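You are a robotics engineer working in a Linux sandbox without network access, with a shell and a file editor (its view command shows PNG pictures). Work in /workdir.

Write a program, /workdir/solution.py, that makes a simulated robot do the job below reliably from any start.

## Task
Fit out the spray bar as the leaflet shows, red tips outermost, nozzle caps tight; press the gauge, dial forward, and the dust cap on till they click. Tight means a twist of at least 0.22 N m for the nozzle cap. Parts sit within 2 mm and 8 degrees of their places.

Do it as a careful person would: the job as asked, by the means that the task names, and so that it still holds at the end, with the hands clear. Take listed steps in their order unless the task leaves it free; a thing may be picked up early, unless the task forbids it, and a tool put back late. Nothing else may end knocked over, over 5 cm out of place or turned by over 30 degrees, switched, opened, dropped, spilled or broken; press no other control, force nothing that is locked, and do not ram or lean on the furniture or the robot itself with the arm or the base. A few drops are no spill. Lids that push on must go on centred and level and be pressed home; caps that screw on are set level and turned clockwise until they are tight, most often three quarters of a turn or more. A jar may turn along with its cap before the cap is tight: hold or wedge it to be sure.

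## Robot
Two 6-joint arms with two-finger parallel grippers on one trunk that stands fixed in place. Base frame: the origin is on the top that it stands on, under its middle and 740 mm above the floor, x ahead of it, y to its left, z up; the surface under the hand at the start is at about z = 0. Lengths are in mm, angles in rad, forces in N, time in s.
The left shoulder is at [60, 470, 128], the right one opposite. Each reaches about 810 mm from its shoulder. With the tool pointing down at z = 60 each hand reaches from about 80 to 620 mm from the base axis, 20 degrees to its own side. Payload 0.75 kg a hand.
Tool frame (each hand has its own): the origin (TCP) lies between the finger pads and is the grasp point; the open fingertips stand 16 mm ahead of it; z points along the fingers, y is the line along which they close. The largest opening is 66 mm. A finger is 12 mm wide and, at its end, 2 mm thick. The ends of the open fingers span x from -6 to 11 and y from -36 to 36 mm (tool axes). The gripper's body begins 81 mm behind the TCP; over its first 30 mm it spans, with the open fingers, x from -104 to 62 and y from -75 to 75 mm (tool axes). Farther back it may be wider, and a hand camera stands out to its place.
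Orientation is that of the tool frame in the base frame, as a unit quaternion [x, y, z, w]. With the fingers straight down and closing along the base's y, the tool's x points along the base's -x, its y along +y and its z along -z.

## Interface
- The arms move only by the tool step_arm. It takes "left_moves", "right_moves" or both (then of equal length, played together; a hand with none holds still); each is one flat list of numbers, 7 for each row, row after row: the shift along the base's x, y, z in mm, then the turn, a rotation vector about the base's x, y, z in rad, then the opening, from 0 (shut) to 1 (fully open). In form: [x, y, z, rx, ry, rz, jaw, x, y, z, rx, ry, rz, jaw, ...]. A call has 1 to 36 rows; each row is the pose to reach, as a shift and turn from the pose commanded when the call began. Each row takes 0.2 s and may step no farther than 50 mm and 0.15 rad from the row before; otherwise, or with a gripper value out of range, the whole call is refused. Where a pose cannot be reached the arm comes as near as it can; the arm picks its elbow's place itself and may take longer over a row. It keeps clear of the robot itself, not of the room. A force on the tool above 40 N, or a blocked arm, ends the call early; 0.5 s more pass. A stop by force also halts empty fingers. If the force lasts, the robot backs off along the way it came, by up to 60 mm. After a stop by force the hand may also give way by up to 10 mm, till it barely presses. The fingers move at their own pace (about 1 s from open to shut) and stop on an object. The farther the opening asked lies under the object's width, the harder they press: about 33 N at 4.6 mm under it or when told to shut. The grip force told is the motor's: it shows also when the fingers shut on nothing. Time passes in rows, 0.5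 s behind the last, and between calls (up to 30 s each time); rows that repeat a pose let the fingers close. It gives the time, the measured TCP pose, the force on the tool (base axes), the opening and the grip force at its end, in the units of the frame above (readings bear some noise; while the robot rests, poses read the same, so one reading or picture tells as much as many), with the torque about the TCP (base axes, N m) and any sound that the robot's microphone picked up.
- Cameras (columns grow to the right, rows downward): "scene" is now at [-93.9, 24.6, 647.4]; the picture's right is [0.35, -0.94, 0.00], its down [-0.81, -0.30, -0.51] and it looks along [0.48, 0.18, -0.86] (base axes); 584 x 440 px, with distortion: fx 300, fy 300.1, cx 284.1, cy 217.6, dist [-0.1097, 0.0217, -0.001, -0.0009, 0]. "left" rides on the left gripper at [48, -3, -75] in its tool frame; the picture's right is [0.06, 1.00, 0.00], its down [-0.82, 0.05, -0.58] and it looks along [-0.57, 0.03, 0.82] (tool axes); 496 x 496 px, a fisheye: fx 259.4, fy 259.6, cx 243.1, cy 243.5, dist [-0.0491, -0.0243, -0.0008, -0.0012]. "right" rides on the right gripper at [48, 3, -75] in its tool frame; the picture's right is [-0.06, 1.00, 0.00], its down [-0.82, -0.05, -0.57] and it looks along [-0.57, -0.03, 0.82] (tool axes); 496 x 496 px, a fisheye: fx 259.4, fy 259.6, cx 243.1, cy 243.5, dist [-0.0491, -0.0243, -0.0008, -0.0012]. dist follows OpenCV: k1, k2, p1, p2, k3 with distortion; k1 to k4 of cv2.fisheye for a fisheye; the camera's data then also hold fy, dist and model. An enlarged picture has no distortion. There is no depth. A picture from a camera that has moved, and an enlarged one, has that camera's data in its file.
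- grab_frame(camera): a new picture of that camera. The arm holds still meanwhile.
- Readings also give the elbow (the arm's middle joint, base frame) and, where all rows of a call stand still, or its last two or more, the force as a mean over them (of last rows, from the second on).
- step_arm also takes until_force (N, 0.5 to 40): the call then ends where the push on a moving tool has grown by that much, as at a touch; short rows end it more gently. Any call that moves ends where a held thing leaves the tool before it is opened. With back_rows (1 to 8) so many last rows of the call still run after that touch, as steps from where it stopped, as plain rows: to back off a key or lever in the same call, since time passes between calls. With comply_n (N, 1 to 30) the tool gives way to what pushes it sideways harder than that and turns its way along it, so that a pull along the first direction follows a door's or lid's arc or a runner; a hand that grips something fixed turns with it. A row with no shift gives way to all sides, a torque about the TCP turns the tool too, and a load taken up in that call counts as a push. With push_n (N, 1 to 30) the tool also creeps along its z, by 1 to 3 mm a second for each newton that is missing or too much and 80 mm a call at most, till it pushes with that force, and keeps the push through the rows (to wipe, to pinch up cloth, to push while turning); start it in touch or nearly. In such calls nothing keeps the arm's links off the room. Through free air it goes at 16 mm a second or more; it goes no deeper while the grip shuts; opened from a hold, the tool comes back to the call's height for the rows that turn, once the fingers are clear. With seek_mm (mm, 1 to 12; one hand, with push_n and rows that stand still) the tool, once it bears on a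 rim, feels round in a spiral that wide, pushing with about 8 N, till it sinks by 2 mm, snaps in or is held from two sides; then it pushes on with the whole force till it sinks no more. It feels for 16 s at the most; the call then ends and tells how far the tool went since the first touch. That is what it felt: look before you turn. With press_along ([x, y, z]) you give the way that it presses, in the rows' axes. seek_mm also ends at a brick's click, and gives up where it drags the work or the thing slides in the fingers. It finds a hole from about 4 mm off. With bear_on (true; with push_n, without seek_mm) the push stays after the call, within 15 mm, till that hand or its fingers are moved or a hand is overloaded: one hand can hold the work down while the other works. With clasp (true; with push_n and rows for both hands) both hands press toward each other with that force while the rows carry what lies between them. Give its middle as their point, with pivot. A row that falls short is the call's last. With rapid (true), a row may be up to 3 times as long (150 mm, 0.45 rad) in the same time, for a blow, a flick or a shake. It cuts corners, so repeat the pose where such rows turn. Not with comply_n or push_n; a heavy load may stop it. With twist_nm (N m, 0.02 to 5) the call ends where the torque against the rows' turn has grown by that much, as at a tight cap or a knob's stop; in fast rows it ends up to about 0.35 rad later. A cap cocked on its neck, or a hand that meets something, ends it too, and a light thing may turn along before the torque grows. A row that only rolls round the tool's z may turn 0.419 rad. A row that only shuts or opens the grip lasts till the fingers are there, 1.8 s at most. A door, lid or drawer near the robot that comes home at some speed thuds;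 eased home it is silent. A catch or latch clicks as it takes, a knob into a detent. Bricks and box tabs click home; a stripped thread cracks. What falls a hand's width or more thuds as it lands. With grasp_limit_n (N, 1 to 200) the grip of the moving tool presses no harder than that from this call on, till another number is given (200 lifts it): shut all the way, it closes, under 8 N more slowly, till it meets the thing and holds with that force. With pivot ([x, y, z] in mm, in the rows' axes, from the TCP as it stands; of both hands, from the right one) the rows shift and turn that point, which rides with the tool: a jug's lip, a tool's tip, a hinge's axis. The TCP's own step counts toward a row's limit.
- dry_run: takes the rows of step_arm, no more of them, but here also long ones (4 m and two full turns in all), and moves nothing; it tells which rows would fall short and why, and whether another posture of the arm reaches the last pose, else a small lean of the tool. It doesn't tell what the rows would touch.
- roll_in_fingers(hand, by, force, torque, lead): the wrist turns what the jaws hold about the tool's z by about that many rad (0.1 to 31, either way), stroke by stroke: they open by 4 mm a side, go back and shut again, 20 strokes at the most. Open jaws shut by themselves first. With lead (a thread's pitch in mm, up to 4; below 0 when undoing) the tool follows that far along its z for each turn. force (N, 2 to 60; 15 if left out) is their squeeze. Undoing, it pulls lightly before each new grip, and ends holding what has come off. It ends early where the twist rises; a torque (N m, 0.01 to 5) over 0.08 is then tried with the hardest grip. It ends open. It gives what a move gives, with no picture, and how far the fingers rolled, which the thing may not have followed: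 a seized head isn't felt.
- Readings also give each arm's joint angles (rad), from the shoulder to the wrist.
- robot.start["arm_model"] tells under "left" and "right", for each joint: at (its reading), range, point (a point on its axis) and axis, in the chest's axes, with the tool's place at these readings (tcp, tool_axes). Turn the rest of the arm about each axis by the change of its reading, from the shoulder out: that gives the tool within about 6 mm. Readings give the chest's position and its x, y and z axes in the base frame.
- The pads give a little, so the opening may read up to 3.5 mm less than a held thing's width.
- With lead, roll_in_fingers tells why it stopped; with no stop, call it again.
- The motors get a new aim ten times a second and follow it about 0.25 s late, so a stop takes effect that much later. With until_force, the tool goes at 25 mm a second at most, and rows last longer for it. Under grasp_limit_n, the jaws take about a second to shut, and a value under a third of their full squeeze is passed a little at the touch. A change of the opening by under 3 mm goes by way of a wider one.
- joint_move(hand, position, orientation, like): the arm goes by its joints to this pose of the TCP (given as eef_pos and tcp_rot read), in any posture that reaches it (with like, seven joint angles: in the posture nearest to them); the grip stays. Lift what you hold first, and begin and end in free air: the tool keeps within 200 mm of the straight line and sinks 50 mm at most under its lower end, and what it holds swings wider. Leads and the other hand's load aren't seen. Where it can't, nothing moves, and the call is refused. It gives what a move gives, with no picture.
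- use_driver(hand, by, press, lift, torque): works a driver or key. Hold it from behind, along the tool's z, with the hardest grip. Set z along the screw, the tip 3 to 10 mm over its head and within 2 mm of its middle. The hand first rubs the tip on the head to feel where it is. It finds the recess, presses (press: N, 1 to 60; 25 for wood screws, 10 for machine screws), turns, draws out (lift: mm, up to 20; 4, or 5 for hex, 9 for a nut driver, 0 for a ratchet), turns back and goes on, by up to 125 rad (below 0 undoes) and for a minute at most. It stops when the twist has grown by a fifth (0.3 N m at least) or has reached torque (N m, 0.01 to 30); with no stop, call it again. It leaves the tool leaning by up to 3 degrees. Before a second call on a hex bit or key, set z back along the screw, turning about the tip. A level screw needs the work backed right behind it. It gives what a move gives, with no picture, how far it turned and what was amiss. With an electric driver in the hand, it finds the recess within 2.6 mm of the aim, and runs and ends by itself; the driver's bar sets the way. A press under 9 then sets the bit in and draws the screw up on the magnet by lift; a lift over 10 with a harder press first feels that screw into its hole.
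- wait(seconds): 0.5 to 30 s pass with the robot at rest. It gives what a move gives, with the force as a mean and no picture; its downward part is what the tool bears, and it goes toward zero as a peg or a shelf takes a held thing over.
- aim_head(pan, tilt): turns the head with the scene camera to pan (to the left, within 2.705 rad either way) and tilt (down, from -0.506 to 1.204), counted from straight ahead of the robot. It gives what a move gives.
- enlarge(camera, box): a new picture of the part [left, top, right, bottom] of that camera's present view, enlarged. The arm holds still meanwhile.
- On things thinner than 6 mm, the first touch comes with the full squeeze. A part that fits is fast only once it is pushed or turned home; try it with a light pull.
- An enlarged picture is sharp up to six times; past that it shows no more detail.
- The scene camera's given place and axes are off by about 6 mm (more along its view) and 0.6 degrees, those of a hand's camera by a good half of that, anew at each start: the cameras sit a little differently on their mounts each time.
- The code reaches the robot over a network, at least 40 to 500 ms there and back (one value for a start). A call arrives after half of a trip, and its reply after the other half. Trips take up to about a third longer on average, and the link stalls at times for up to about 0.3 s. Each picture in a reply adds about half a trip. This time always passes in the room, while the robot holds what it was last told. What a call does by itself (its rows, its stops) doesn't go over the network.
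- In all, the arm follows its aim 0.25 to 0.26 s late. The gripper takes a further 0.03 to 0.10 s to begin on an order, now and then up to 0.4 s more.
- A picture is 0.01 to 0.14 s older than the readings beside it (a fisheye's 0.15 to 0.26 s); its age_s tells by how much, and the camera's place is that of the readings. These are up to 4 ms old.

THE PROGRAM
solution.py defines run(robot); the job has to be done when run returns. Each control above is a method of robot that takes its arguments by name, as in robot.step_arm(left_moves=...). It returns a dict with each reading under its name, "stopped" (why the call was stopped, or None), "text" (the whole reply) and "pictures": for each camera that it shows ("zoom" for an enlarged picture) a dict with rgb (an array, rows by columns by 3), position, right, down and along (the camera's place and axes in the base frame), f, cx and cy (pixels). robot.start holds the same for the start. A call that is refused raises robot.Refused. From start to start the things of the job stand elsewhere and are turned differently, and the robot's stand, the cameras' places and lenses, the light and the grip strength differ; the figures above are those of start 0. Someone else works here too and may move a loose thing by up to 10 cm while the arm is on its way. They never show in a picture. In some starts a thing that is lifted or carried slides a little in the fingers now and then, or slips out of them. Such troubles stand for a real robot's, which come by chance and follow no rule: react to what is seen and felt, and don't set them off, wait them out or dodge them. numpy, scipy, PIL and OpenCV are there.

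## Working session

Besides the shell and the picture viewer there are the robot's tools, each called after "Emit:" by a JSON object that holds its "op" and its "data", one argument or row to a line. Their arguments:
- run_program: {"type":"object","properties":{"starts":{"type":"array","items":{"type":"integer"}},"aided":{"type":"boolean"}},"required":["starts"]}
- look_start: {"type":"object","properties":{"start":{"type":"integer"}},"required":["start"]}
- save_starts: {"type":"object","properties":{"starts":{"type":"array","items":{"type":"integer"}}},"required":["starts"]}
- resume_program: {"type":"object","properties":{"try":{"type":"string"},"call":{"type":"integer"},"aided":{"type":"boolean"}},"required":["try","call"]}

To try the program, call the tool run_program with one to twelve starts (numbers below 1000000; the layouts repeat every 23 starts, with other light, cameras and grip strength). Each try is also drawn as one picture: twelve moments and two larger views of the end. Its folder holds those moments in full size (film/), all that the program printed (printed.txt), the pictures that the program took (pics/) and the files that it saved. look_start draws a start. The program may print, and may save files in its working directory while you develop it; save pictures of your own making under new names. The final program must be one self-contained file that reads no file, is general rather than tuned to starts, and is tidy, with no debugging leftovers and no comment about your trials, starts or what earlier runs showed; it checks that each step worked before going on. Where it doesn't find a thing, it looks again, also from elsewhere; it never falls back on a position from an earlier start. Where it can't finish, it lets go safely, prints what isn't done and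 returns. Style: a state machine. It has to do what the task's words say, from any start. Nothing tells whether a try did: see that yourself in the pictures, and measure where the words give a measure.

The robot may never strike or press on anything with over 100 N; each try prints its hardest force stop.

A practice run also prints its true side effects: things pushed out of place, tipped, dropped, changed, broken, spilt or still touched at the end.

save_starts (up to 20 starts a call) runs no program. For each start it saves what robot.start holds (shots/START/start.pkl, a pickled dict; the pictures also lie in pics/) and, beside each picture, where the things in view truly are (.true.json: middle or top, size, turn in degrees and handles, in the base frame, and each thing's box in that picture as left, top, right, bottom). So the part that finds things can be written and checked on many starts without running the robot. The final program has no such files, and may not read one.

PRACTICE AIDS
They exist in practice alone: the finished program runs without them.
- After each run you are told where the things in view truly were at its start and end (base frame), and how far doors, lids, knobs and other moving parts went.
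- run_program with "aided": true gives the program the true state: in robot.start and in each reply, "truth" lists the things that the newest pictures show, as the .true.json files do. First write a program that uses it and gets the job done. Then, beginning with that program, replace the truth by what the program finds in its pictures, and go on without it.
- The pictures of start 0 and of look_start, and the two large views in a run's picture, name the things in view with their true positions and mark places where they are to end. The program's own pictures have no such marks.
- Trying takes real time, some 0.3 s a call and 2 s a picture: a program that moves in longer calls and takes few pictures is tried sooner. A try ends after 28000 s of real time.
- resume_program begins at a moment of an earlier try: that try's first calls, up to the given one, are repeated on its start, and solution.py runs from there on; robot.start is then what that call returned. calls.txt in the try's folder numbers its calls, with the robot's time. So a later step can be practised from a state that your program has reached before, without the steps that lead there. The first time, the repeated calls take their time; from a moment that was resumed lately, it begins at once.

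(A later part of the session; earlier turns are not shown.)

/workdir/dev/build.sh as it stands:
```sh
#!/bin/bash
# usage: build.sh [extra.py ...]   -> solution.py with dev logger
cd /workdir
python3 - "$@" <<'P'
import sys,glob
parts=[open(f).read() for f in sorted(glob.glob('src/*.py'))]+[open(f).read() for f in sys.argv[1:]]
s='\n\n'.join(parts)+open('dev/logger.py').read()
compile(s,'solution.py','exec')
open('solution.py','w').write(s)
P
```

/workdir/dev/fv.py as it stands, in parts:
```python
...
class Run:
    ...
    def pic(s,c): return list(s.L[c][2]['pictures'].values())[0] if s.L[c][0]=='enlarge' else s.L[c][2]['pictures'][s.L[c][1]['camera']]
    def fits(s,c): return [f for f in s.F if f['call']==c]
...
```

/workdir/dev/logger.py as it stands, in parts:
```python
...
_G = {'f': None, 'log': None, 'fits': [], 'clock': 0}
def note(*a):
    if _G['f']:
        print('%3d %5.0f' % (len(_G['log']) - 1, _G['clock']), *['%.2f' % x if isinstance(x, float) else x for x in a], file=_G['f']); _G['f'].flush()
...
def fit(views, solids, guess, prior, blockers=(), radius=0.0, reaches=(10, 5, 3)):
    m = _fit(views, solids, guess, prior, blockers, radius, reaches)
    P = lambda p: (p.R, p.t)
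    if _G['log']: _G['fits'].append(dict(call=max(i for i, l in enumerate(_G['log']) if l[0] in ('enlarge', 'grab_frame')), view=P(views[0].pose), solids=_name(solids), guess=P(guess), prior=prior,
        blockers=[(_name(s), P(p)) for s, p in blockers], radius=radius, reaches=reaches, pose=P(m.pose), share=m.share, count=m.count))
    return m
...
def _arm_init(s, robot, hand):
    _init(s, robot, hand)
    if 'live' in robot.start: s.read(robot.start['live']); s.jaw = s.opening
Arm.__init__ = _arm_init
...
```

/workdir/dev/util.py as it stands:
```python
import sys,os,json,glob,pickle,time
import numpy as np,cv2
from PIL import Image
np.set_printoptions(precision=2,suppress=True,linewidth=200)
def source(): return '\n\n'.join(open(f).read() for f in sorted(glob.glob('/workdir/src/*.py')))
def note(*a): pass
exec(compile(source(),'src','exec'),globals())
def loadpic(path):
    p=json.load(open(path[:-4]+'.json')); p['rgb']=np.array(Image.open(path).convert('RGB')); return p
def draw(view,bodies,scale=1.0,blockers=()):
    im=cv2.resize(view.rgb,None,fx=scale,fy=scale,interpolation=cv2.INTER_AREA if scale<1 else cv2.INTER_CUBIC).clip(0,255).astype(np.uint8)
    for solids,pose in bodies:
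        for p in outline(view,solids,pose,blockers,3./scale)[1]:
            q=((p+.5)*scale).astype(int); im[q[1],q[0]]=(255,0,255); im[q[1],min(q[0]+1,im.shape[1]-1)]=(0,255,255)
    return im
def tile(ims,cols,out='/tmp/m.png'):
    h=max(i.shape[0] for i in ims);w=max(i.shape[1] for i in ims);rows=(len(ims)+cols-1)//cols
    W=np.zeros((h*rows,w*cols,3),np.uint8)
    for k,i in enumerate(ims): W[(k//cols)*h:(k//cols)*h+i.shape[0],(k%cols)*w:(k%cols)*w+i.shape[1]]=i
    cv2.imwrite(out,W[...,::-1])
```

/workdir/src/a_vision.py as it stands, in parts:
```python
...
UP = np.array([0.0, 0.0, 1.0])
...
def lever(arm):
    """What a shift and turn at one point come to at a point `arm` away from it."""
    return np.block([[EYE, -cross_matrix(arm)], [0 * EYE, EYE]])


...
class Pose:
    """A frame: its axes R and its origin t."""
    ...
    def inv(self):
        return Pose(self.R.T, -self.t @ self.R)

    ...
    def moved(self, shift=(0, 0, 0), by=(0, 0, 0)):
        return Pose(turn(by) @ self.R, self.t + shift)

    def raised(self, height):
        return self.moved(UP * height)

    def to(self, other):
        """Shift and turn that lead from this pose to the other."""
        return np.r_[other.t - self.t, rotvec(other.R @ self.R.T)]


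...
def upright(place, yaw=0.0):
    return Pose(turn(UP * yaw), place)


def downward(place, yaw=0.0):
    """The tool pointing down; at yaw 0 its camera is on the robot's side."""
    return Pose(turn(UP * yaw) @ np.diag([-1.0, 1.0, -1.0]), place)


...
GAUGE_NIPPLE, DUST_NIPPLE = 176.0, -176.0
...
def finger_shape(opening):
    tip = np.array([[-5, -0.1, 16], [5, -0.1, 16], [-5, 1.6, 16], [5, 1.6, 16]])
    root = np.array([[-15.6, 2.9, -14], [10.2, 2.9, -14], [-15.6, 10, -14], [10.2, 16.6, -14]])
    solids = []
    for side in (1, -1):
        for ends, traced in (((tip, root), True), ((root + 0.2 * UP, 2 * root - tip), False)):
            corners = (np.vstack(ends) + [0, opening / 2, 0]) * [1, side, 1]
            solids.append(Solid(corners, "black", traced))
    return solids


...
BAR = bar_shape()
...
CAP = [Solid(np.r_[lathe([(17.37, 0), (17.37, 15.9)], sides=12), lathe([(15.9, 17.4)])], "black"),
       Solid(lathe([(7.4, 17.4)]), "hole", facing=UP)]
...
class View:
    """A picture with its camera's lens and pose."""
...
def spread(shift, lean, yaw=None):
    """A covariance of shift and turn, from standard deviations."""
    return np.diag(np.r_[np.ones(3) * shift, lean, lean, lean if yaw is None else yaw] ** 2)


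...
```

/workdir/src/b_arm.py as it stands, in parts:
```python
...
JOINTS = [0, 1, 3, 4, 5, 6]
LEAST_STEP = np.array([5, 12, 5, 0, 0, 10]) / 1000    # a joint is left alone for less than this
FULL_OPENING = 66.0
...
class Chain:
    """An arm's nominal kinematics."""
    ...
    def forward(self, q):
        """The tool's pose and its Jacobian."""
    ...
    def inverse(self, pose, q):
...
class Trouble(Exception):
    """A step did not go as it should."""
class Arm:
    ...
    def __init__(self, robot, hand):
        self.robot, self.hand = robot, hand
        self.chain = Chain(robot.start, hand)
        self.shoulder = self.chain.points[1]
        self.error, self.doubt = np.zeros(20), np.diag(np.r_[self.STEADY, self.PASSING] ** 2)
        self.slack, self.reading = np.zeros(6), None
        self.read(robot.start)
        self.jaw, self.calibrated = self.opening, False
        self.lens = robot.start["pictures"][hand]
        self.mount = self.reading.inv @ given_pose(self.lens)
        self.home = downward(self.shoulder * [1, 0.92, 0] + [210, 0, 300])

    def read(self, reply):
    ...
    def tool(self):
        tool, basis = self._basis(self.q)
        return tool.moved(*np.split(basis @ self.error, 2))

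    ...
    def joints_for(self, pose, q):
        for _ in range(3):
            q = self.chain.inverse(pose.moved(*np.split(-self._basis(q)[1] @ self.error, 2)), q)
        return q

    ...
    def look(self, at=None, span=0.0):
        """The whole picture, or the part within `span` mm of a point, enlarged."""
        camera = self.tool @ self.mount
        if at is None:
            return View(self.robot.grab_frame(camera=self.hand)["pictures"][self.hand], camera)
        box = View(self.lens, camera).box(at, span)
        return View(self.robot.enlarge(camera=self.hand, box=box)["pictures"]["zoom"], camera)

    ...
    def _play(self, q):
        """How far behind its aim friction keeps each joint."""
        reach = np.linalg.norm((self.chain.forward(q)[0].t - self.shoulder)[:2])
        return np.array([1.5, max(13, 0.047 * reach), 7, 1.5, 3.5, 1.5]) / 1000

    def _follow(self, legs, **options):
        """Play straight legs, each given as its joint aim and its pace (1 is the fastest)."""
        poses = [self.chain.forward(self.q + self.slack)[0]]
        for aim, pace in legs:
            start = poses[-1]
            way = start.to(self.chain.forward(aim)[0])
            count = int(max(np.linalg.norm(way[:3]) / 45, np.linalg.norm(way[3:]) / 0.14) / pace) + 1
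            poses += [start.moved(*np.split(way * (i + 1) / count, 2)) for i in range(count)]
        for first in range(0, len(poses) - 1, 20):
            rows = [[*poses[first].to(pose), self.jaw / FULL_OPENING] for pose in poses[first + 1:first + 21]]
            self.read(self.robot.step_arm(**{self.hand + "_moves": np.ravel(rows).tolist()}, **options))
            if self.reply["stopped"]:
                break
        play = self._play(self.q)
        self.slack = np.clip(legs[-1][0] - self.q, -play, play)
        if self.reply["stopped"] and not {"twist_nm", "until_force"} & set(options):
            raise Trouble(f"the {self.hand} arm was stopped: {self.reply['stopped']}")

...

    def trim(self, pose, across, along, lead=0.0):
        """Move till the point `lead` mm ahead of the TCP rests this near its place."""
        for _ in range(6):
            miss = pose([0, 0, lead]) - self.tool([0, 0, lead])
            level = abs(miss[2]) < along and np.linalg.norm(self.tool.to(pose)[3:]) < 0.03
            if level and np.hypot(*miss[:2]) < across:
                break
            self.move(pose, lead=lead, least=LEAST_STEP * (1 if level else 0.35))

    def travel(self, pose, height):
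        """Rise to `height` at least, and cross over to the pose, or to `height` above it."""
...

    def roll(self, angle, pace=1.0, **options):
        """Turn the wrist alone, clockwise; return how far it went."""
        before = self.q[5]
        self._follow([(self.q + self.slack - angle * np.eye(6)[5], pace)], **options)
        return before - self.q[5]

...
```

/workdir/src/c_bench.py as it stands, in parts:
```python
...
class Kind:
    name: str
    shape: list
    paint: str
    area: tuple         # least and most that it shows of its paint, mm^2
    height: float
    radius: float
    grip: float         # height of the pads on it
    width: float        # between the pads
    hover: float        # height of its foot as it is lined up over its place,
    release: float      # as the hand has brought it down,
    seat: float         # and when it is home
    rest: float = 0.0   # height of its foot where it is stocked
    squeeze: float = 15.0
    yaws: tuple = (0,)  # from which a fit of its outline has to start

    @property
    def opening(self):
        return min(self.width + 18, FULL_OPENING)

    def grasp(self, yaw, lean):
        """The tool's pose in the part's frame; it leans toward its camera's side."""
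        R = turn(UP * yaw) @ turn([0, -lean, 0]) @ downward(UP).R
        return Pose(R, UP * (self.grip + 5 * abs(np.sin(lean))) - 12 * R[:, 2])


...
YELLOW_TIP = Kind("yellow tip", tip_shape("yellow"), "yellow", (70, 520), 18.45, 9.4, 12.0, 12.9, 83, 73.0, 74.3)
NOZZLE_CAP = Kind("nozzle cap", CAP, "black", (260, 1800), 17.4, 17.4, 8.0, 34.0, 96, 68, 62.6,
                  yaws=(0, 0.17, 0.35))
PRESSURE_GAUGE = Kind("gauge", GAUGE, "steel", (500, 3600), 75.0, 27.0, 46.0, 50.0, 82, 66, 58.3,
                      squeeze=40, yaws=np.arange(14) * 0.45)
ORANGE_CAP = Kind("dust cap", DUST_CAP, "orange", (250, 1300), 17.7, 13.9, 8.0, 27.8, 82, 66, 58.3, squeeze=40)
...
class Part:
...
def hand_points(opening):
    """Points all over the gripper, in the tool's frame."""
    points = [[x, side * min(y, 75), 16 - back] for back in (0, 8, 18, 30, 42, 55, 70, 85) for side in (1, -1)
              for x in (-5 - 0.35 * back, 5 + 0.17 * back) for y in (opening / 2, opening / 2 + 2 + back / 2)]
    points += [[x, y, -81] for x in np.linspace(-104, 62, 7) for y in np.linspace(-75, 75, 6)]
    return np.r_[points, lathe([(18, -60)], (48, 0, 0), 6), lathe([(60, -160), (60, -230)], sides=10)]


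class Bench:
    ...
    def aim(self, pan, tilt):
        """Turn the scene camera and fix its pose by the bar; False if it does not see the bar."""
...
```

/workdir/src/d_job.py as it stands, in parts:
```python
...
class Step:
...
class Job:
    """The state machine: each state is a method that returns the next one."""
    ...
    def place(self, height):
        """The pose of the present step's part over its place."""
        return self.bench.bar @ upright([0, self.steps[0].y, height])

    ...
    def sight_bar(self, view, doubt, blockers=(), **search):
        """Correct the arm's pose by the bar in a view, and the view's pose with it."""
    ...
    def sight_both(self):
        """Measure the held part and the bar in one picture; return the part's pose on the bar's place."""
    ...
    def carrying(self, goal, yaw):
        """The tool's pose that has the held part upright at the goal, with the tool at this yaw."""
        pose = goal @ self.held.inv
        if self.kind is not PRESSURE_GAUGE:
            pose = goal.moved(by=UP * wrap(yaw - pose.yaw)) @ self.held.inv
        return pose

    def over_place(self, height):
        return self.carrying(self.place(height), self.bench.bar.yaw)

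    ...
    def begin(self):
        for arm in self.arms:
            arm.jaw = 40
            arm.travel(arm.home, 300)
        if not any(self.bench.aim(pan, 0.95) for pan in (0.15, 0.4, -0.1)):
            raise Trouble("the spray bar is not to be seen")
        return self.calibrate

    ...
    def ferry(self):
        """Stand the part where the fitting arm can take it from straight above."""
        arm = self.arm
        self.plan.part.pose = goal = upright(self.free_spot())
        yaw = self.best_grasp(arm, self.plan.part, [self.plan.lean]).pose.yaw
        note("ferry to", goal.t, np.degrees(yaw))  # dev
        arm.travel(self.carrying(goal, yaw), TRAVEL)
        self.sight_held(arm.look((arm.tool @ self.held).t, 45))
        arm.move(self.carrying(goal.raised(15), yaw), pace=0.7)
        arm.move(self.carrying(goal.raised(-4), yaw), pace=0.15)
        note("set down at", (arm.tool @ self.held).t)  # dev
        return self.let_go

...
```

```bash
cd /workdir/dev && cat > an25.py <<'E'
from fv import *
R=Run('013_start8')
ff=max([f for f in R.F if not isinstance(f['solids'],str)][:2],key=lambda f:f['share']); mount=Pose(*ff['pose']).inv@Pose(*ff['view'])
f=[f for f in R.fits(65) if f['solids']=='BAR'][0]; bar=Pose(*f['guess'])
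def reading(c):
    r=[l[2] for l in R.L[:c] if l[0]=='step_arm'][-1]; return Pose(Rotation.from_quat(r['left_tcp_rot']).as_matrix(),r['left_eef_pos']),r
T0=bar@Pose(*f['pose']).inv@Pose(*f['view'])@mount.inv; E=T0@reading(65)[0].inv
port=bar@upright([0,108,0]); ims=[]
for c in (66,72,75,84,87,96,99,107,110,122,134,145,173,175):
    rd,r=reading(c); tool=E@rd; v=View(R.pic(c),tool@mount)
    bl=[(finger_shape(r['left_opening']),tool),(CAP,port.raised(68))]
    m=fit([v],BAR,bar,spread(6,.03),bl,radius=12,reaches=(20,14,8,5,3)); true=bar@m.pose.inv@tool
    print(c,'open %.0f'%r['left_opening'],'pred',port.inv(tool([0,0,12])),'true',port.inv(true([0,0,12])),'axis pred',1000*tool.R[:2,2],'true',1000*true.R[:2,2],'%.2f'%m.share,r['left_wrist_force'])
E
python3 an25.py
```

```text
66 open 34 pred [-0.58  0.02 76.77] true [-0.6  -0.01 76.79] axis pred [10.   -4.37] true [10.51 -4.11] 0.66 [3.5, 0.3, 10.6]
72 open 33 pred [-5.63 -0.86 75.79] true [ 0.48  0.63 75.55] axis pred [-29.46 -17.02] true [-26.22 -23.23] 0.50 [-9.7, 5.3, 10.1]
75 open 46 pred [-4.63  1.94 70.45] true [-5.49  1.91 70.61] axis pred [-51.07  15.79] true [-53.67  13.8 ] 0.64 [-9.3, 5.5, -1.9]
84 open 34 pred [-4.16 -0.11 75.68] true [ 1.79  1.1  75.41] axis pred [-14.4   -9.01] true [-12.53 -14.9 ] 0.50 [0.7, -4.4, -1.4]
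87 open 46 pred [-5.96  4.64 76.87] true [-6.45  4.49 77.13] axis pred [-27.13  14.44] true [-29.48  13.92] 0.65 [-6.5, 4.3, 1.5]
96 open 32 pred [-4.22  0.08 74.79] true [ 1.7   1.18 74.71] axis pred [-16.59  -5.61] true [-15.26 -10.51] 0.50 [-1.6, 0.1, 1.7]
99 open 46 pred [-4.24  3.31 72.71] true [-4.93  3.08 72.7 ] axis pred [-31.    14.09] true [-33.07  13.06] 0.65 [-5.9, 4.6, -0.6]
107 open 34 pred [-4.63 -0.52 74.55] true [ 1.48  0.93 74.16] axis pred [-21.53 -17.78] true [-20.26 -23.37] 0.52 [-6.4, 0.4, -8.4]
110 open 46 pred [-4.61  1.55 80.15] true [-4.78  1.82 80.07] axis pred [-32.09   0.84] true [-33.95   0.01] 0.65 [-8.9, 5.6, -2.7]
122 open 33 pred [-4.62 -0.74 77.08] true [ 1.18  0.92 76.48] axis pred [-42.91 -24.16] true [-40.94 -31.36] 0.51 [-14.4, 7.8, 0.1]
134 open 34 pred [-4.01 -0.23 75.5 ] true [ 1.98  1.2  75.2 ] axis pred [-19.47 -17.62] true [-17.76 -22.78] 0.52 [-5.8, 1.0, -0.7]
145 open 33 pred [-2.48  0.02 76.76] true [-2.59  0.25 76.92] axis pred [11.21 -6.26] true [ 9.83 -4.79] 0.66 [3.3, -2.5, -4.3]
173 open 33 pred [-2.87 -0.4  77.14] true [-1.57  2.54 76.93] axis pred [  0.45 -17.2 ] true [ -4.   -22.14] 0.69 [4.6, -4.7, -3.7]
175 open 47 pred [-4.28  0.69 77.31] true [-2.91  3.68 76.92] axis pred [ -9.41 -13.54] true [-12.35 -22.63] 0.67 [0.3, -1.1, -4.4]
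```

```bash
cd /workdir/dev && cat > an26.py <<'E'
from fv import *
for d in sys.argv[1:]:
  R=Run(d); st=R.L[0][2]
  for hand in ('left',):
    ch=Chain(st,hand); rd=lambda r:Pose(Rotation.from_quat(r[hand+'_tcp_rot']).as_matrix(),r[hand+'_eef_pos'])
    cmd=rd(st); D=[]
    for i,(n,k,r) in enumerate(R.L):
        if n=='step_arm' and hand+'_moves' in k:
            row=np.array(k[hand+'_moves'][-7:]); cmd=cmd.moved(row[:3],row[3:6])
            q=ch.inverse(rd(r),np.array(r[hand+'_joint angles'])[JOINTS]); qc=ch.inverse(cmd,q); D.append(1000*(qc-q))
            if len(D)%6==0: print(i,D[-1].round(),rd(r).to(cmd)[:3].round(1),(1000*rd(r).to(cmd)[3:]).round())
    D=np.array(D); print(d,'mean',D.mean(0).round(1),'sd',D.std(0).round(1))
E
python3 an26.py 011_start8 011_start0
```

```text
20 [ 17.  28.   1. -12. -19.  26.] [-0.7 -2.  -6.3] [15. -3.  3.]
27 [  4.   0. -18. -10.  -4.   9.] [ 4.4 -5.7  4.3] [-14. -18.   0.]
34 [ -2.  14. -11.  -3.  -3.  -4.] [ 3.6 -1.6 -1.7] [ 2. -2. -3.]
43 [  2. -14. -24.  -1.   6.   1.] [ 4.6 -4.3 10.8] [-19. -24.  -1.]
53 [-4. 15. -7. -3. -1. -4.] [ 2.2 -0.3 -3.6] [ 7.  2. -2.]
59 [ -0. -14. -24.  -2.   5.  -3.] [ 4.7 -7.3 10.9] [-28. -18.  -4.]
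69 [ -5.  13. -25.  -3.   9.  -6.] [ 6.  -1.4  2.6] [ 0. -4. -3.]
79 [10. 26. -3. -7. -9. 17.] [ 0.1 -0.7 -4.5] [10. 13.  3.]
85 [  3.  20. -14.  -7.  -7.   3.] [ 5.2 -0.9 -0.8] [ 5. -3. -5.]
92 [  1.   3. -15.   4.   5.  -3.] [ 1.8 -3.4  3.3] [-9. -3. -2.]
100 [-2. 13. -3.  3. -2. -5.] [ 0.8 -0.7 -3.9] [ 4.  8. -1.]
111 [  5.  -2. -28. -10.   8.   7.] [ 0.4 -4.4  9.6] [-20. -14.   1.]
118 [  2.  -6. -26. -10.   3.   9.] [ 2.3 -7.8 10.1] [-26. -14.   2.]
125 [ -3.  -0. -20.   4.   6.  -5.] [ 3.8 -3.6  5.9] [-14.  -7.  -1.]
132 [-1. -1. -7.  1. -0. -2.] [ 1.7 -1.4  2.2] [-6. -5. -1.]
142 [  7. -19.  -5.  -6.  -1.   4.] [-2.7 -0.2  5.8] [  3. -25.  -1.]
011_start8 mean [  1.7   7.8 -14.3  -2.5   0.6   1.4] sd [ 5.4 13.6  9.4  5.8  7.7  7.3]
20 [  3.  16.   1. -14. -11.   8.] [ 1.4 -0.2 -4.6] [ 9. -9. -3.]
28 [ -2.  21. -12.  -1.   6.  -3.] [ 2.3 -0.8 -3.5] [11. 10. -1.]
39 [ -0.  16. -23.  -7.   3.  -7.] [ 3.7 -5.   0.9] [-1. -8. -8.]
47 [  4.  -0. -18. -16.   5.  16.] [ 3.1 -5.2  4.4] [ -8. -16.   2.]
011_start0 mean [  1.1  10.6 -11.9  -7.7   0.    3.1] sd [ 3.3 12.2  8.9  6.3  7.   7.5]
```

```bash
cd /workdir && python3 - <<'E'
s=open('src/a_vision.py').read()
s=s.replace('''    tip = np.array([[-5, -0.1, 16], [5, -0.1, 16], [-5, 1.6, 16], [5, 1.6, 16]])
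    root = np.array([[-15.6, 2.9, -14], [10.2, 2.9, -14], [-15.6, 10, -14], [10.2, 16.6, -14]])''','''    tip = np.array([[-1.9, -0.1, 16], [8.1, -0.1, 16], [-1.9, 1.6, 16], [8.1, 1.6, 16]])
    root = np.array([[-12.5, 2.9, -14], [13.3, 2.9, -14], [-12.5, 10, -14], [13.3, 16.6, -14]])''')
open('src/a_vision.py','w').write(s)

s=open('src/c_bench.py').read()
s=s.replace("for x in (-5 - 0.35 * back, 5 + 0.17 * back)","for x in (-2 - 0.35 * back, 8 + 0.17 * back)")
s=s.replace('''        return Pose(R, UP * (self.grip + 5 * abs(np.sin(lean))) - 12 * R[:, 2])''','''        return Pose(R, UP * (self.grip + 5 * abs(np.sin(lean))) - R @ [self.off_axis, 0, 12])''')
s=s.replace('''    squeeze: float = 15.0
''','''    squeeze: float = 15.0
    off_axis: float = 2.5   # from the wrist's axis toward the middle of the pads
''')
s=s.replace('''96, 68, 62.6,
                  yaws''','''96, 68, 62.6,
                  squeeze=40, off_axis=0, yaws''')
open('src/c_bench.py','w').write(s)

s=open('src/b_arm.py').read()
s=s.replace('''        self.slack, self.reading = np.zeros(6), None
        self.read(robot.start)
        self.jaw, self.calibrated = self.opening, False
''','''        self.reading = None
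        self.read(robot.start)
        self.aim, self.jaw = self.q, self.opening
''')
a=s.index("    def _follow("); b=s.index("    def trim(")
s=s[:a]+'''    def _step(self, rows, **options):
        rows = np.c_[rows, np.full(len(rows), self.jaw / FULL_OPENING)]
        self.read(self.robot.step_arm(**{self.hand + "_moves": rows.ravel().tolist()}, **options))
        if self.reply["stopped"] and "twist_nm" not in options:
            self.aim = self.q
            raise Trouble(f"the {self.hand} arm was stopped: {self.reply['stopped']}")

    def _follow(self, legs):
        """Play straight legs, each given as its joint aim and its pace (1 is the fastest)."""
        poses = [self.chain.forward(self.aim)[0]]
        for self.aim, pace in legs + legs[-1:]:
            start = poses[-1]
            way = start.to(self.chain.forward(self.aim)[0])
            count = int(max(np.linalg.norm(way[:3]) / 45, np.linalg.norm(way[3:]) / 0.14) / pace) + 1
            poses += [start.moved(*np.split(way * (i + 1) / count, 2)) for i in range(count)]
        for first in range(0, len(poses) - 1, 20):
            self._step([poses[first].to(pose) for pose in poses[first + 1:first + 21]])

    def move(self, *poses, pace=0.3, lead=0.0, least=LEAST_STEP):
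        """Go straight through poses.  Where a joint's step is too small to take, the others make up
        for it, so that the point `lead` mm ahead of the TCP still gets to its place."""
        q, legs = self.q, []
        slack = np.clip(self.aim - q, -self._play(q), self._play(q))
        self.aim = q + slack
        for pose in poses:
            goal = self.joints_for(pose, q)
            still = np.abs(goal - q) < least
            slope = np.diag([1, 1, 0.15, 20, 20, 20]) @ lever(lead * pose.R[:, 2]) @ self.chain.forward(goal)[1]
            goal[~still] += np.linalg.pinv(slope[:, ~still]) @ slope[:, still] @ (goal - q)[still]
            goal[still] = q[still]
            slack = np.where(np.abs(goal - q) > 0.001, np.sign(goal - q) * self._play(goal), slack)
            slack[1] *= not still[1]
            if not legs and np.abs(goal - q).max() > 0.02:
                legs.append((q + slack, 1))
            legs.append((goal + slack, pace))
            q = goal
        self._follow(legs)

'''+s[b:]
a=s.index("    def roll(")
s=s[:a]+'''    def relax(self):
        """Aim where the arm is, so that it neither presses nor creeps."""
        self._follow([(self.q, 1)])

    def roll(self, angle, step, **options):
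        """Turn the wrist alone, clockwise, by `step` rad a row at most; return how far it went."""
        before, count = self.q[5], int(abs(angle) / step) + 1
        axis = self.chain.forward(self.aim)[0].R[:, 2]
        self._step([np.r_[0, 0, 0, axis * angle * (i + 1) / count] for i in range(count)], **options)
        self.aim = np.r_[self.aim[:5], self.q[5]]
        return before - self.q[5]

    def grip(self, opening, **options):
        self.jaw = opening
        self._step(np.zeros((1, 6)), **options)
'''
open('src/b_arm.py','w').write(s)
s=open('dev/logger.py').read()
s=s.replace("s.jaw = s.opening","s.jaw = s.opening; s.aim = s.q")
open('dev/logger.py','w').write(s)
s=open('src/d_job.py').read()
s=s.replace('''        arm.move(self.carrying(goal.raised(15), yaw), pace=0.7)
        arm.move(self.carrying(goal.raised(-4), yaw), pace=0.15)''','''        arm.move(self.carrying(goal.raised(25), yaw), pace=0.7)
        arm.trim(self.carrying(goal.raised(10), yaw), 4, 3)
        arm.move(self.carrying(goal.raised(-3), yaw), pace=0.15)''')
s=s.replace('''        for arm in self.arms:
            arm.jaw = 40
            arm.travel(arm.home, 300)''','''        for arm in self.arms:
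            arm.jaw = 46
            arm.travel(arm.home, 300)''')
open('src/d_job.py','w').write(s)
E
cat > dev/x4.py <<'E'
RESUMED='011_start8'
def leaflet_steps(): return [Step(NOZZLE_CAP,108),Step(PRESSURE_GAUGE,GAUGE_NIPPLE),Step(ORANGE_CAP,DUST_NIPPLE)]
def extra(r): return {k:v for k,v in r.items() if v and k not in('text','truth','pictures','chest axes','chest position','head pan, tilt','clock') and not k.startswith(('left','right'))}
def show(self,tag):
    arm=self.arm
    note(tag,'q7 %.3f'%arm.q[5],(self.place(0).inv @ arm.tool @ self.held).t,(1000*arm.tool.R[:2,2]).round(), arm.reply[arm.hand + "_wrist_force"],'mz',arm.reply[arm.hand + "_moment"][2],arm.opening,arm.reply[arm.hand+'_grip_force'],extra(arm.reply))
def tr(self,n='nozzle'):
    self.arm.look(self.place(70).t,45); r=_G['log'][-1][2]
    note('   truth',[(t['centre'],t['yaw'],t['foot_top_z']) for t in r['truth'] if n in t['name'] and t['centre'][2]>40])
def test(self):
    arm=self.arm=self.arms[0]; self.held=Pose(t=(0,0,16))
    pose=downward(self.place(83).t); arm.travel(pose,150)
    arm.move(pose.raised(25)); cap=(CAP,self.place(65))
    self.sight_bar(arm.look(self.place(60).t,55),spread(4,.02),[cap],radius=6,reaches=(14,8,5,3))
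    arm.trim(pose,.8,2,12); arm.relax(); show(self,'ready')
    for i in range(5):
        try: arm.roll(arm.q[5]-2.4,.4)
        except self.robot.Refused: arm.roll(arm.q[5]-2.4,.14)
        show(self,'back')
        self.sight_bar(arm.look(self.place(60).t,55),spread(4,.02),[cap],radius=6,reaches=(14,8,5,3)); show(self,'seen')
        arm.grip(0); show(self,'grip')
        a=arm.roll(4.9,.14,twist_nm=.15); show(self,'roll %.3f'%a); tr(self)
        if arm.reply['stopped']: break
        arm.grip(46)
    arm.grip(46); tr(self); arm.roll(arm.q[5]-1,.14); arm.grip(0); show(self,'grip')
    for j in range(20):
        a=arm.roll(.04,.14); show(self,'step %.3f'%a)
        if j%3==2: tr(self)
        if abs(arm.reply[arm.hand + "_moment"][2])>1.3: break
    arm.grip(46); tr(self); arm.move(arm.tool.raised(30)); arm.travel(arm.home,150)
    self.bench.fitted.append(Part(NOZZLE_CAP,self.place(63))); self.steps.pop(0); Job.choose=_choose
    return self.choose
_choose=Job.choose; Job.choose=test
def insert(self):
    arm, kind = self.arm, self.kind
    def press(n,rows=8,**kw):
        arm._step(np.zeros((rows,6)),push_n=n,press_along=[0,0,-1],**kw); show(self,'press %d'%n)
    arm.move(self.over_place(kind.release), pace=0.15, lead=self.held.t[2]); show(self,'inserted')
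    self.sight_both(); tr(self,kind.name)
    for n in (8,15,25):
        press(n); self.sight_both()
    tr(self,kind.name); arm.relax()
    return self.check
Job.insert=insert
E
dev/build.sh dev/x4.py; tail -1 runs/013_start8/calls.txt
```

```text
317 465.0 s enlarge
```

Emit:
{"op": "resume_program", "data": {
  "try": "013_start8",
  "call": 316,
  "aided": true
}}

```text
start 8: the program ran to its end; ended at 589 s after 97 calls; force stops 0; side effects: none; picture: runs/014_start8/film.png
truly, at the start (base frame, mm): blue strainer middle [246.0, 408.0, 16.0], turned -122.0 degrees; blue strainer middle [219.0, 365.0, 16.0], turned -122.0 degrees; blue strainer middle [193.0, 323.0, 16.0], turned -122.0 degrees; blue strainer middle [166.0, 281.0, 16.0], turned -122.0 degrees; red cone tip middle [223.0, 167.0, 10.0], turned -102.0 degrees; yellow cone tip middle [256.0, -14.0, 10.0], turned -111.0 degrees; yellow cone tip middle [138.0, -8.0, 10.0], turned -54.0 degrees; red cone tip middle [88.0, 102.0, 10.0], turned -103.0 degrees; nozzle cap middle [139.0, -155.0, 9.0], turned -119.0 degrees; nozzle cap middle [317.0, -91.0, 9.0], turned -85.0 degrees; nozzle cap middle [446.0, -144.0, 9.0], turned -72.0 degrees; nozzle cap middle [288.0, -166.0, 9.0], turned -61.0 degrees; pressure gauge middle [358.0, 339.0, 38.0], turned -65.0 degrees; orange dust cap middle [339.0, 496.0, 9.0], turned -100.0 degrees; strainer rack middle [206.0, 344.0, 7.0], turned -122.0 degrees; leaflet middle [593.0, 436.0, 133.0], turned -96.0 degrees
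truly, at the end (base frame, mm): blue strainer middle [219.0, 365.0, 16.0], turned -122.0 degrees; blue strainer middle [193.0, 323.0, 16.0], turned -122.0 degrees; red cone tip middle [300.0, 259.0, 83.0], turned -74.0 degrees; yellow cone tip middle [256.0, -14.0, 10.0], turned -111.0 degrees; yellow cone tip middle [300.0, 187.0, 84.0], turned 37.0 degrees; red cone tip middle [88.0, 102.0, 10.0], turned -103.0 degrees; nozzle cap middle [300.0, 258.0, 74.0], turned -62.0 degrees; nozzle cap middle [317.0, -91.0, 9.0], turned -85.0 degrees; nozzle cap middle [446.0, -144.0, 9.0], turned -72.0 degrees; nozzle cap middle [288.0, -166.0, 9.0], turned -61.0 degrees; pressure gauge middle [300.0, 326.0, 98.0], turned -92.0 degrees; orange dust cap middle [339.0, 496.0, 9.0], turned -100.0 degrees; strainer rack middle [206.0, 344.0, 7.0], turned -122.0 degrees; leaflet middle [593.0, 436.0, 133.0], turned -96.0 degrees
Not done: the hand's camera does not find the bar
```

```bash
cd /workdir; cat runs/014_start8/dev.txt | cut -c1-250
```

```text
  0     0 STATE begin nozzle cap
  5   472 STATE calibrate nozzle cap
  7   475 fingers [ 2.   -0.67 -2.84] 0.99
  8   475 bar [ 7.03  1.25 -0.49] [-2.53  3.56  5.53] 0.74 275
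  9   475 bar [ 0.65  0.26 -0.28] [-0.09  0.16 -0.03] 0.80 133
 12   483 fingers [-3.09 -2.81 -1.06] 1.00
 13   483 bar [10.07 12.13 19.41] [ 4.07  2.65 -0.13] 0.74 240
 14   483 bar [ 0.54 -0.46  0.61] [ 0.07  0.14 -0.  ] 0.73 149
 15   488 STATE test nozzle cap
 18   492 bar [ 0.35 -0.33  1.03] [-0.02 -0.03  0.21] 0.66 189
 22   498 ready q7 0.758 [-0.05  0.08 66.2 ] [-0. -4.] [0.8, -0.3, -0.4] mz 0.01 46.70 0.00 {}
 23   500 back q7 2.410 [-1.32  2.39 66.61] [ 1. 17.] [-8.6, 9.0, -2.5] mz -0.02 46.70 0.00 {}
 24   500 bar [-0.39  0.33  0.43] [-0.09 -0.56 -0.18] 0.77 240
 24   500 seen q7 2.410 [-1.09  2.09 66.2 ] [-8. 19.] [-8.6, 9.0, -2.5] mz -0.02 46.70 0.00 {}
 25   502 grip q7 2.413 [-0.14  2.24 66.34] [-5. 19.] [-4.7, 7.5, -0.8] mz -0.01 32.20 33.30 {}
 26   505 STOPPED stopped in row 10 (left hand): the torque grew by the amount asked; the commanded pose is now the measured one
 26   505 roll 1.197 q7 1.216 [ 2.56  0.65 66.38] [3. 4.] [-4.3, 4.4, 0.4] mz -0.28 32.20 32.80 {'stopped': 'stopped in row 10 (left hand): the torque grew by the amount asked; the commanded pose is now the measured one', 'stopped in row 10 (left han
 27   505    truth [([300.0, 258.0, 74.0], -46.0, [65.0, 83.0])]
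 29   507    truth [([300.0, 258.0, 74.0], -46.0, [65.0, 83.0])]
 31   510 grip q7 1.000 [ 2.97  0.38 66.47] [ 2. -1.] [0.6, 0.5, -0.4] mz 0.03 33.70 33.30 {}
 32   511 step 0.017 q7 0.983 [ 2.91  0.38 66.44] [ 0. -3.] [2.3, -4.6, 1.0] mz 0.42 33.70 32.90 {}
 33   512 step 0.023 q7 0.960 [ 3.04  0.27 66.46] [ 2. -2.] [2.8, -2.6, 0.4] mz 0.53 33.70 32.80 {}
 34   513 step 0.046 q7 0.915 [ 3.01  0.17 66.45] [ 1. -3.] [4.6, -4.3, 2.7] mz 0.55 33.70 33.30 {}
 35   513    truth [([300.0, 258.0, 74.0], -51.0, [65.0, 83.0])]
 36   514 step 0.030 q7 0.884 [ 3.14  0.06 66.47] [ 2. -2.] [4.0, -5.6, -0.2] mz 0.59 33.80 32.90 {}
 37   516 step 0.058 q7 0.826 [ 3.22 -0.09 66.46] [ 3. -5.] [5.3, -7.0, 3.6] mz 0.44 33.80 33.30 {}
 38   517 step 0.037 q7 0.789 [ 3.04 -0.17 66.43] [ 0. -6.] [3.9, -3.1, 0.3] mz 0.51 33.80 32.80 {}
 39   517    truth [([300.0, 258.0, 74.0], -52.0, [65.0, 83.0])]
 40   518 step 0.048 q7 0.741 [ 2.51 -0.45 66.51] [-1. -7.] [1.0, -2.7, 0.8] mz 0.37 33.80 32.80 {}
 41   519 step 0.041 q7 0.701 [ 2.54 -0.45 66.43] [ 0. -6.] [4.7, -4.4, 1.8] mz 0.39 33.70 32.30 {}
 42   520 step 0.045 q7 0.656 [ 2.4  -0.65 66.41] [-1. -7.] [-1.6, -1.6, 0.1] mz 0.28 33.50 32.80 {}
 43   520    truth [([300.0, 258.0, 74.0], -53.0, [65.0, 83.0])]
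 44   522 step 0.039 q7 0.617 [ 2.6  -0.69 66.41] [-0. -8.] [4.9, -5.0, 2.9] mz 0.31 33.40 33.00 {}
 45   523 step 0.054 q7 0.563 [ 2.49 -0.9  66.41] [ 0. -9.] [-0.5, -2.9, 0.0] mz 0.15 33.00 33.50 {}
 46   524 step 0.042 q7 0.521 [ 2.28 -0.87 66.41] [-1. -8.] [1.4, -2.4, 0.0] mz 0.15 32.80 32.70 {}
 47   524    truth [([300.0, 258.0, 74.0], -53.0, [65.0, 83.0])]
 48   525 step 0.026 q7 0.495 [ 2.15 -0.87 66.49] [ -2. -10.] [-0.5, -1.6, 0.1] mz 0.36 32.50 33.00 {}
 49   526 step 0.032 q7 0.463 [ 2.18 -1.01 66.46] [ -3. -13.] [3.9, -4.8, 2.9] mz 0.51 32.20 33.20 {}
 50   527 step 0.025 q7 0.438 [ 1.97 -1.29 66.46] [ -4. -12.] [5.8, -7.5, 4.3] mz 0.61 32.20 33.40 {}
 51   527    truth [([300.0, 258.0, 74.0], -54.0, [65.0, 83.0])]
 52   529 step 0.042 q7 0.396 [ 1.92 -1.39 66.54] [ -5. -13.] [3.4, -4.5, 3.3] mz 0.63 32.20 33.60 {}
 53   530 step 0.037 q7 0.360 [ 1.82 -1.41 66.53] [ -5. -14.] [4.1, -6.0, 0.6] mz 0.72 32.40 33.40 {}
 54   531 step 0.037 q7 0.322 [ 1.61 -1.42 66.52] [ -4. -16.] [5.0, -6.9, 3.0] mz 0.73 32.40 32.90 {}
 55   531    truth [([300.0, 258.0, 74.0], -59.0, [65.0, 83.0])]
 56   532 step 0.036 q7 0.286 [ 1.5  -1.49 66.52] [ -5. -15.] [1.6, -4.8, 2.3] mz 0.81 32.50 33.20 {}
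 57   533 step 0.041 q7 0.245 [ 1.57 -1.19 66.51] [ -7. -16.] [-2.6, -2.8, 1.2] mz 0.92 32.60 32.90 {}
 59   534    truth [([300.0, 258.0, 74.0], -62.0, [65.0, 83.0])]
 61   540 STATE choose gauge
 62   540 plan left [338.83 334.68   0.  ] 7.83 0.26 -0.00
 62   540 STATE inspect gauge
 64   544 part [342.68 333.4   -1.06] [ 3.85 -1.28 -1.06] [ 0.82 24.57] 0.98 128
 64   544 STATE grasp gauge
 67   548 part [343.55 332.07  -0.22] [ 0.87 -1.33  0.84] [ 0.65 24.69] 0.96 108
 74   558 grasp miss [-0.64 -0.13 -0.21 -0.   -0.   -0.  ]
 75   560 opening 48.90 33.70
 76   562 STATE offer gauge
 78   564 held [14.24  0.06 53.61] [-1.49 -0.28 -1.56] 0.90 115
 78   564 bar [ 2.09 -0.99 -0.72] [-0.53  0.44  0.07] 0.62 120
 78   564 offset [ -2.71   2.41 113.54] [ 1.18 -0.23  2.06]
 81   568 held [14.09  0.09 53.62] [-0.05 -0.3   0.23] 0.78 112
 81   568 bar [ 0.51 -0.22  0.02] [-0.06  0.06 -0.11] 0.57 101
 81   568 offset [-0.46  0.52 81.55] [ 0.34 -0.08 -0.02]
 81   568 STATE insert gauge
 82   570 inserted q7 0.703 [-0.28  0.41 66.22] [250. -23.] [-0.8, -1.7, 6.9] mz 0.07 48.90 32.70 {}
 83   570 held [14.34  0.03 53.6 ] [ 0.04  0.25 -0.08] 0.72 122
 83   570 bar [ 0.63 -0.   -0.22] [-0.03  0.47  0.05] 0.72 124
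 83   570 offset [-0.84  0.36 66.3 ] [ 0.2  -0.09 -0.7 ]
 84   570    truth [([301.0, 327.0, 101.0], -92.0, [63.0, 139.0])]
 85   574 press 8 q7 0.704 [-1.36 -0.08 62.09] [253. -25.] [-5.8, -0.3, 15.6] mz 0.09 48.90 33.20 {'heard': 'snap'}
 86   574 held [14.06  0.28 53.45] [-0.28 -0.42  0.12] 0.72 121
 86   574 bar [ 0.24 -0.03 -0.44] [ 0.01  0.4  -0.  ] 0.75 129
 86   574 offset [-1.1   0.18 62.58] [ 0.34 -0.7  -0.93]
 87   577 press 15 q7 0.705 [-1.09  0.07 62.47] [255. -26.] [-8.0, 2.5, 25.3] mz 0.09 48.90 32.50 {}
 88   577 held [14.13  0.41 53.34] [-0.15  0.06  0.01] 0.69 117
 88   577 bar [ 0.23 -0.01 -0.15] [0.02 0.42 0.01] 0.75 129
 88   577 offset [-1.16  0.2  62.63] [ 0.49 -0.72 -0.91]
 89   580 press 25 q7 0.714 [ 1.87 -0.39 56.29] [269. -31.] [-6.5, 3.5, 22.1] mz 0.12 47.70 29.40 {}
 90   580 held [15.08  0.58 49.3 ] [1.09 1.95 1.14] 0.91 157
 90   580 bar [ 0.35 -0.12  0.28] [-0.08  0.27  0.1 ] 0.75 129
 90   580 offset [-0.32  0.08 59.68] [-0.45  0.42 -2.32]
 91   580    truth [([300.0, 326.0, 98.0], -92.0, [60.0, 135.0])]
 92   583 STATE check gauge
 97   588 bar [-0.36 -0.65 -0.08] [ 0.01 -0.15  0.1 ] 0.42 52
```

```bash
cd /workdir
cd dev; S=0.8 C=4 python3 fv.py 014_start8 64 67 78 81 83 90 97 24
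```

```text
(no output)
```

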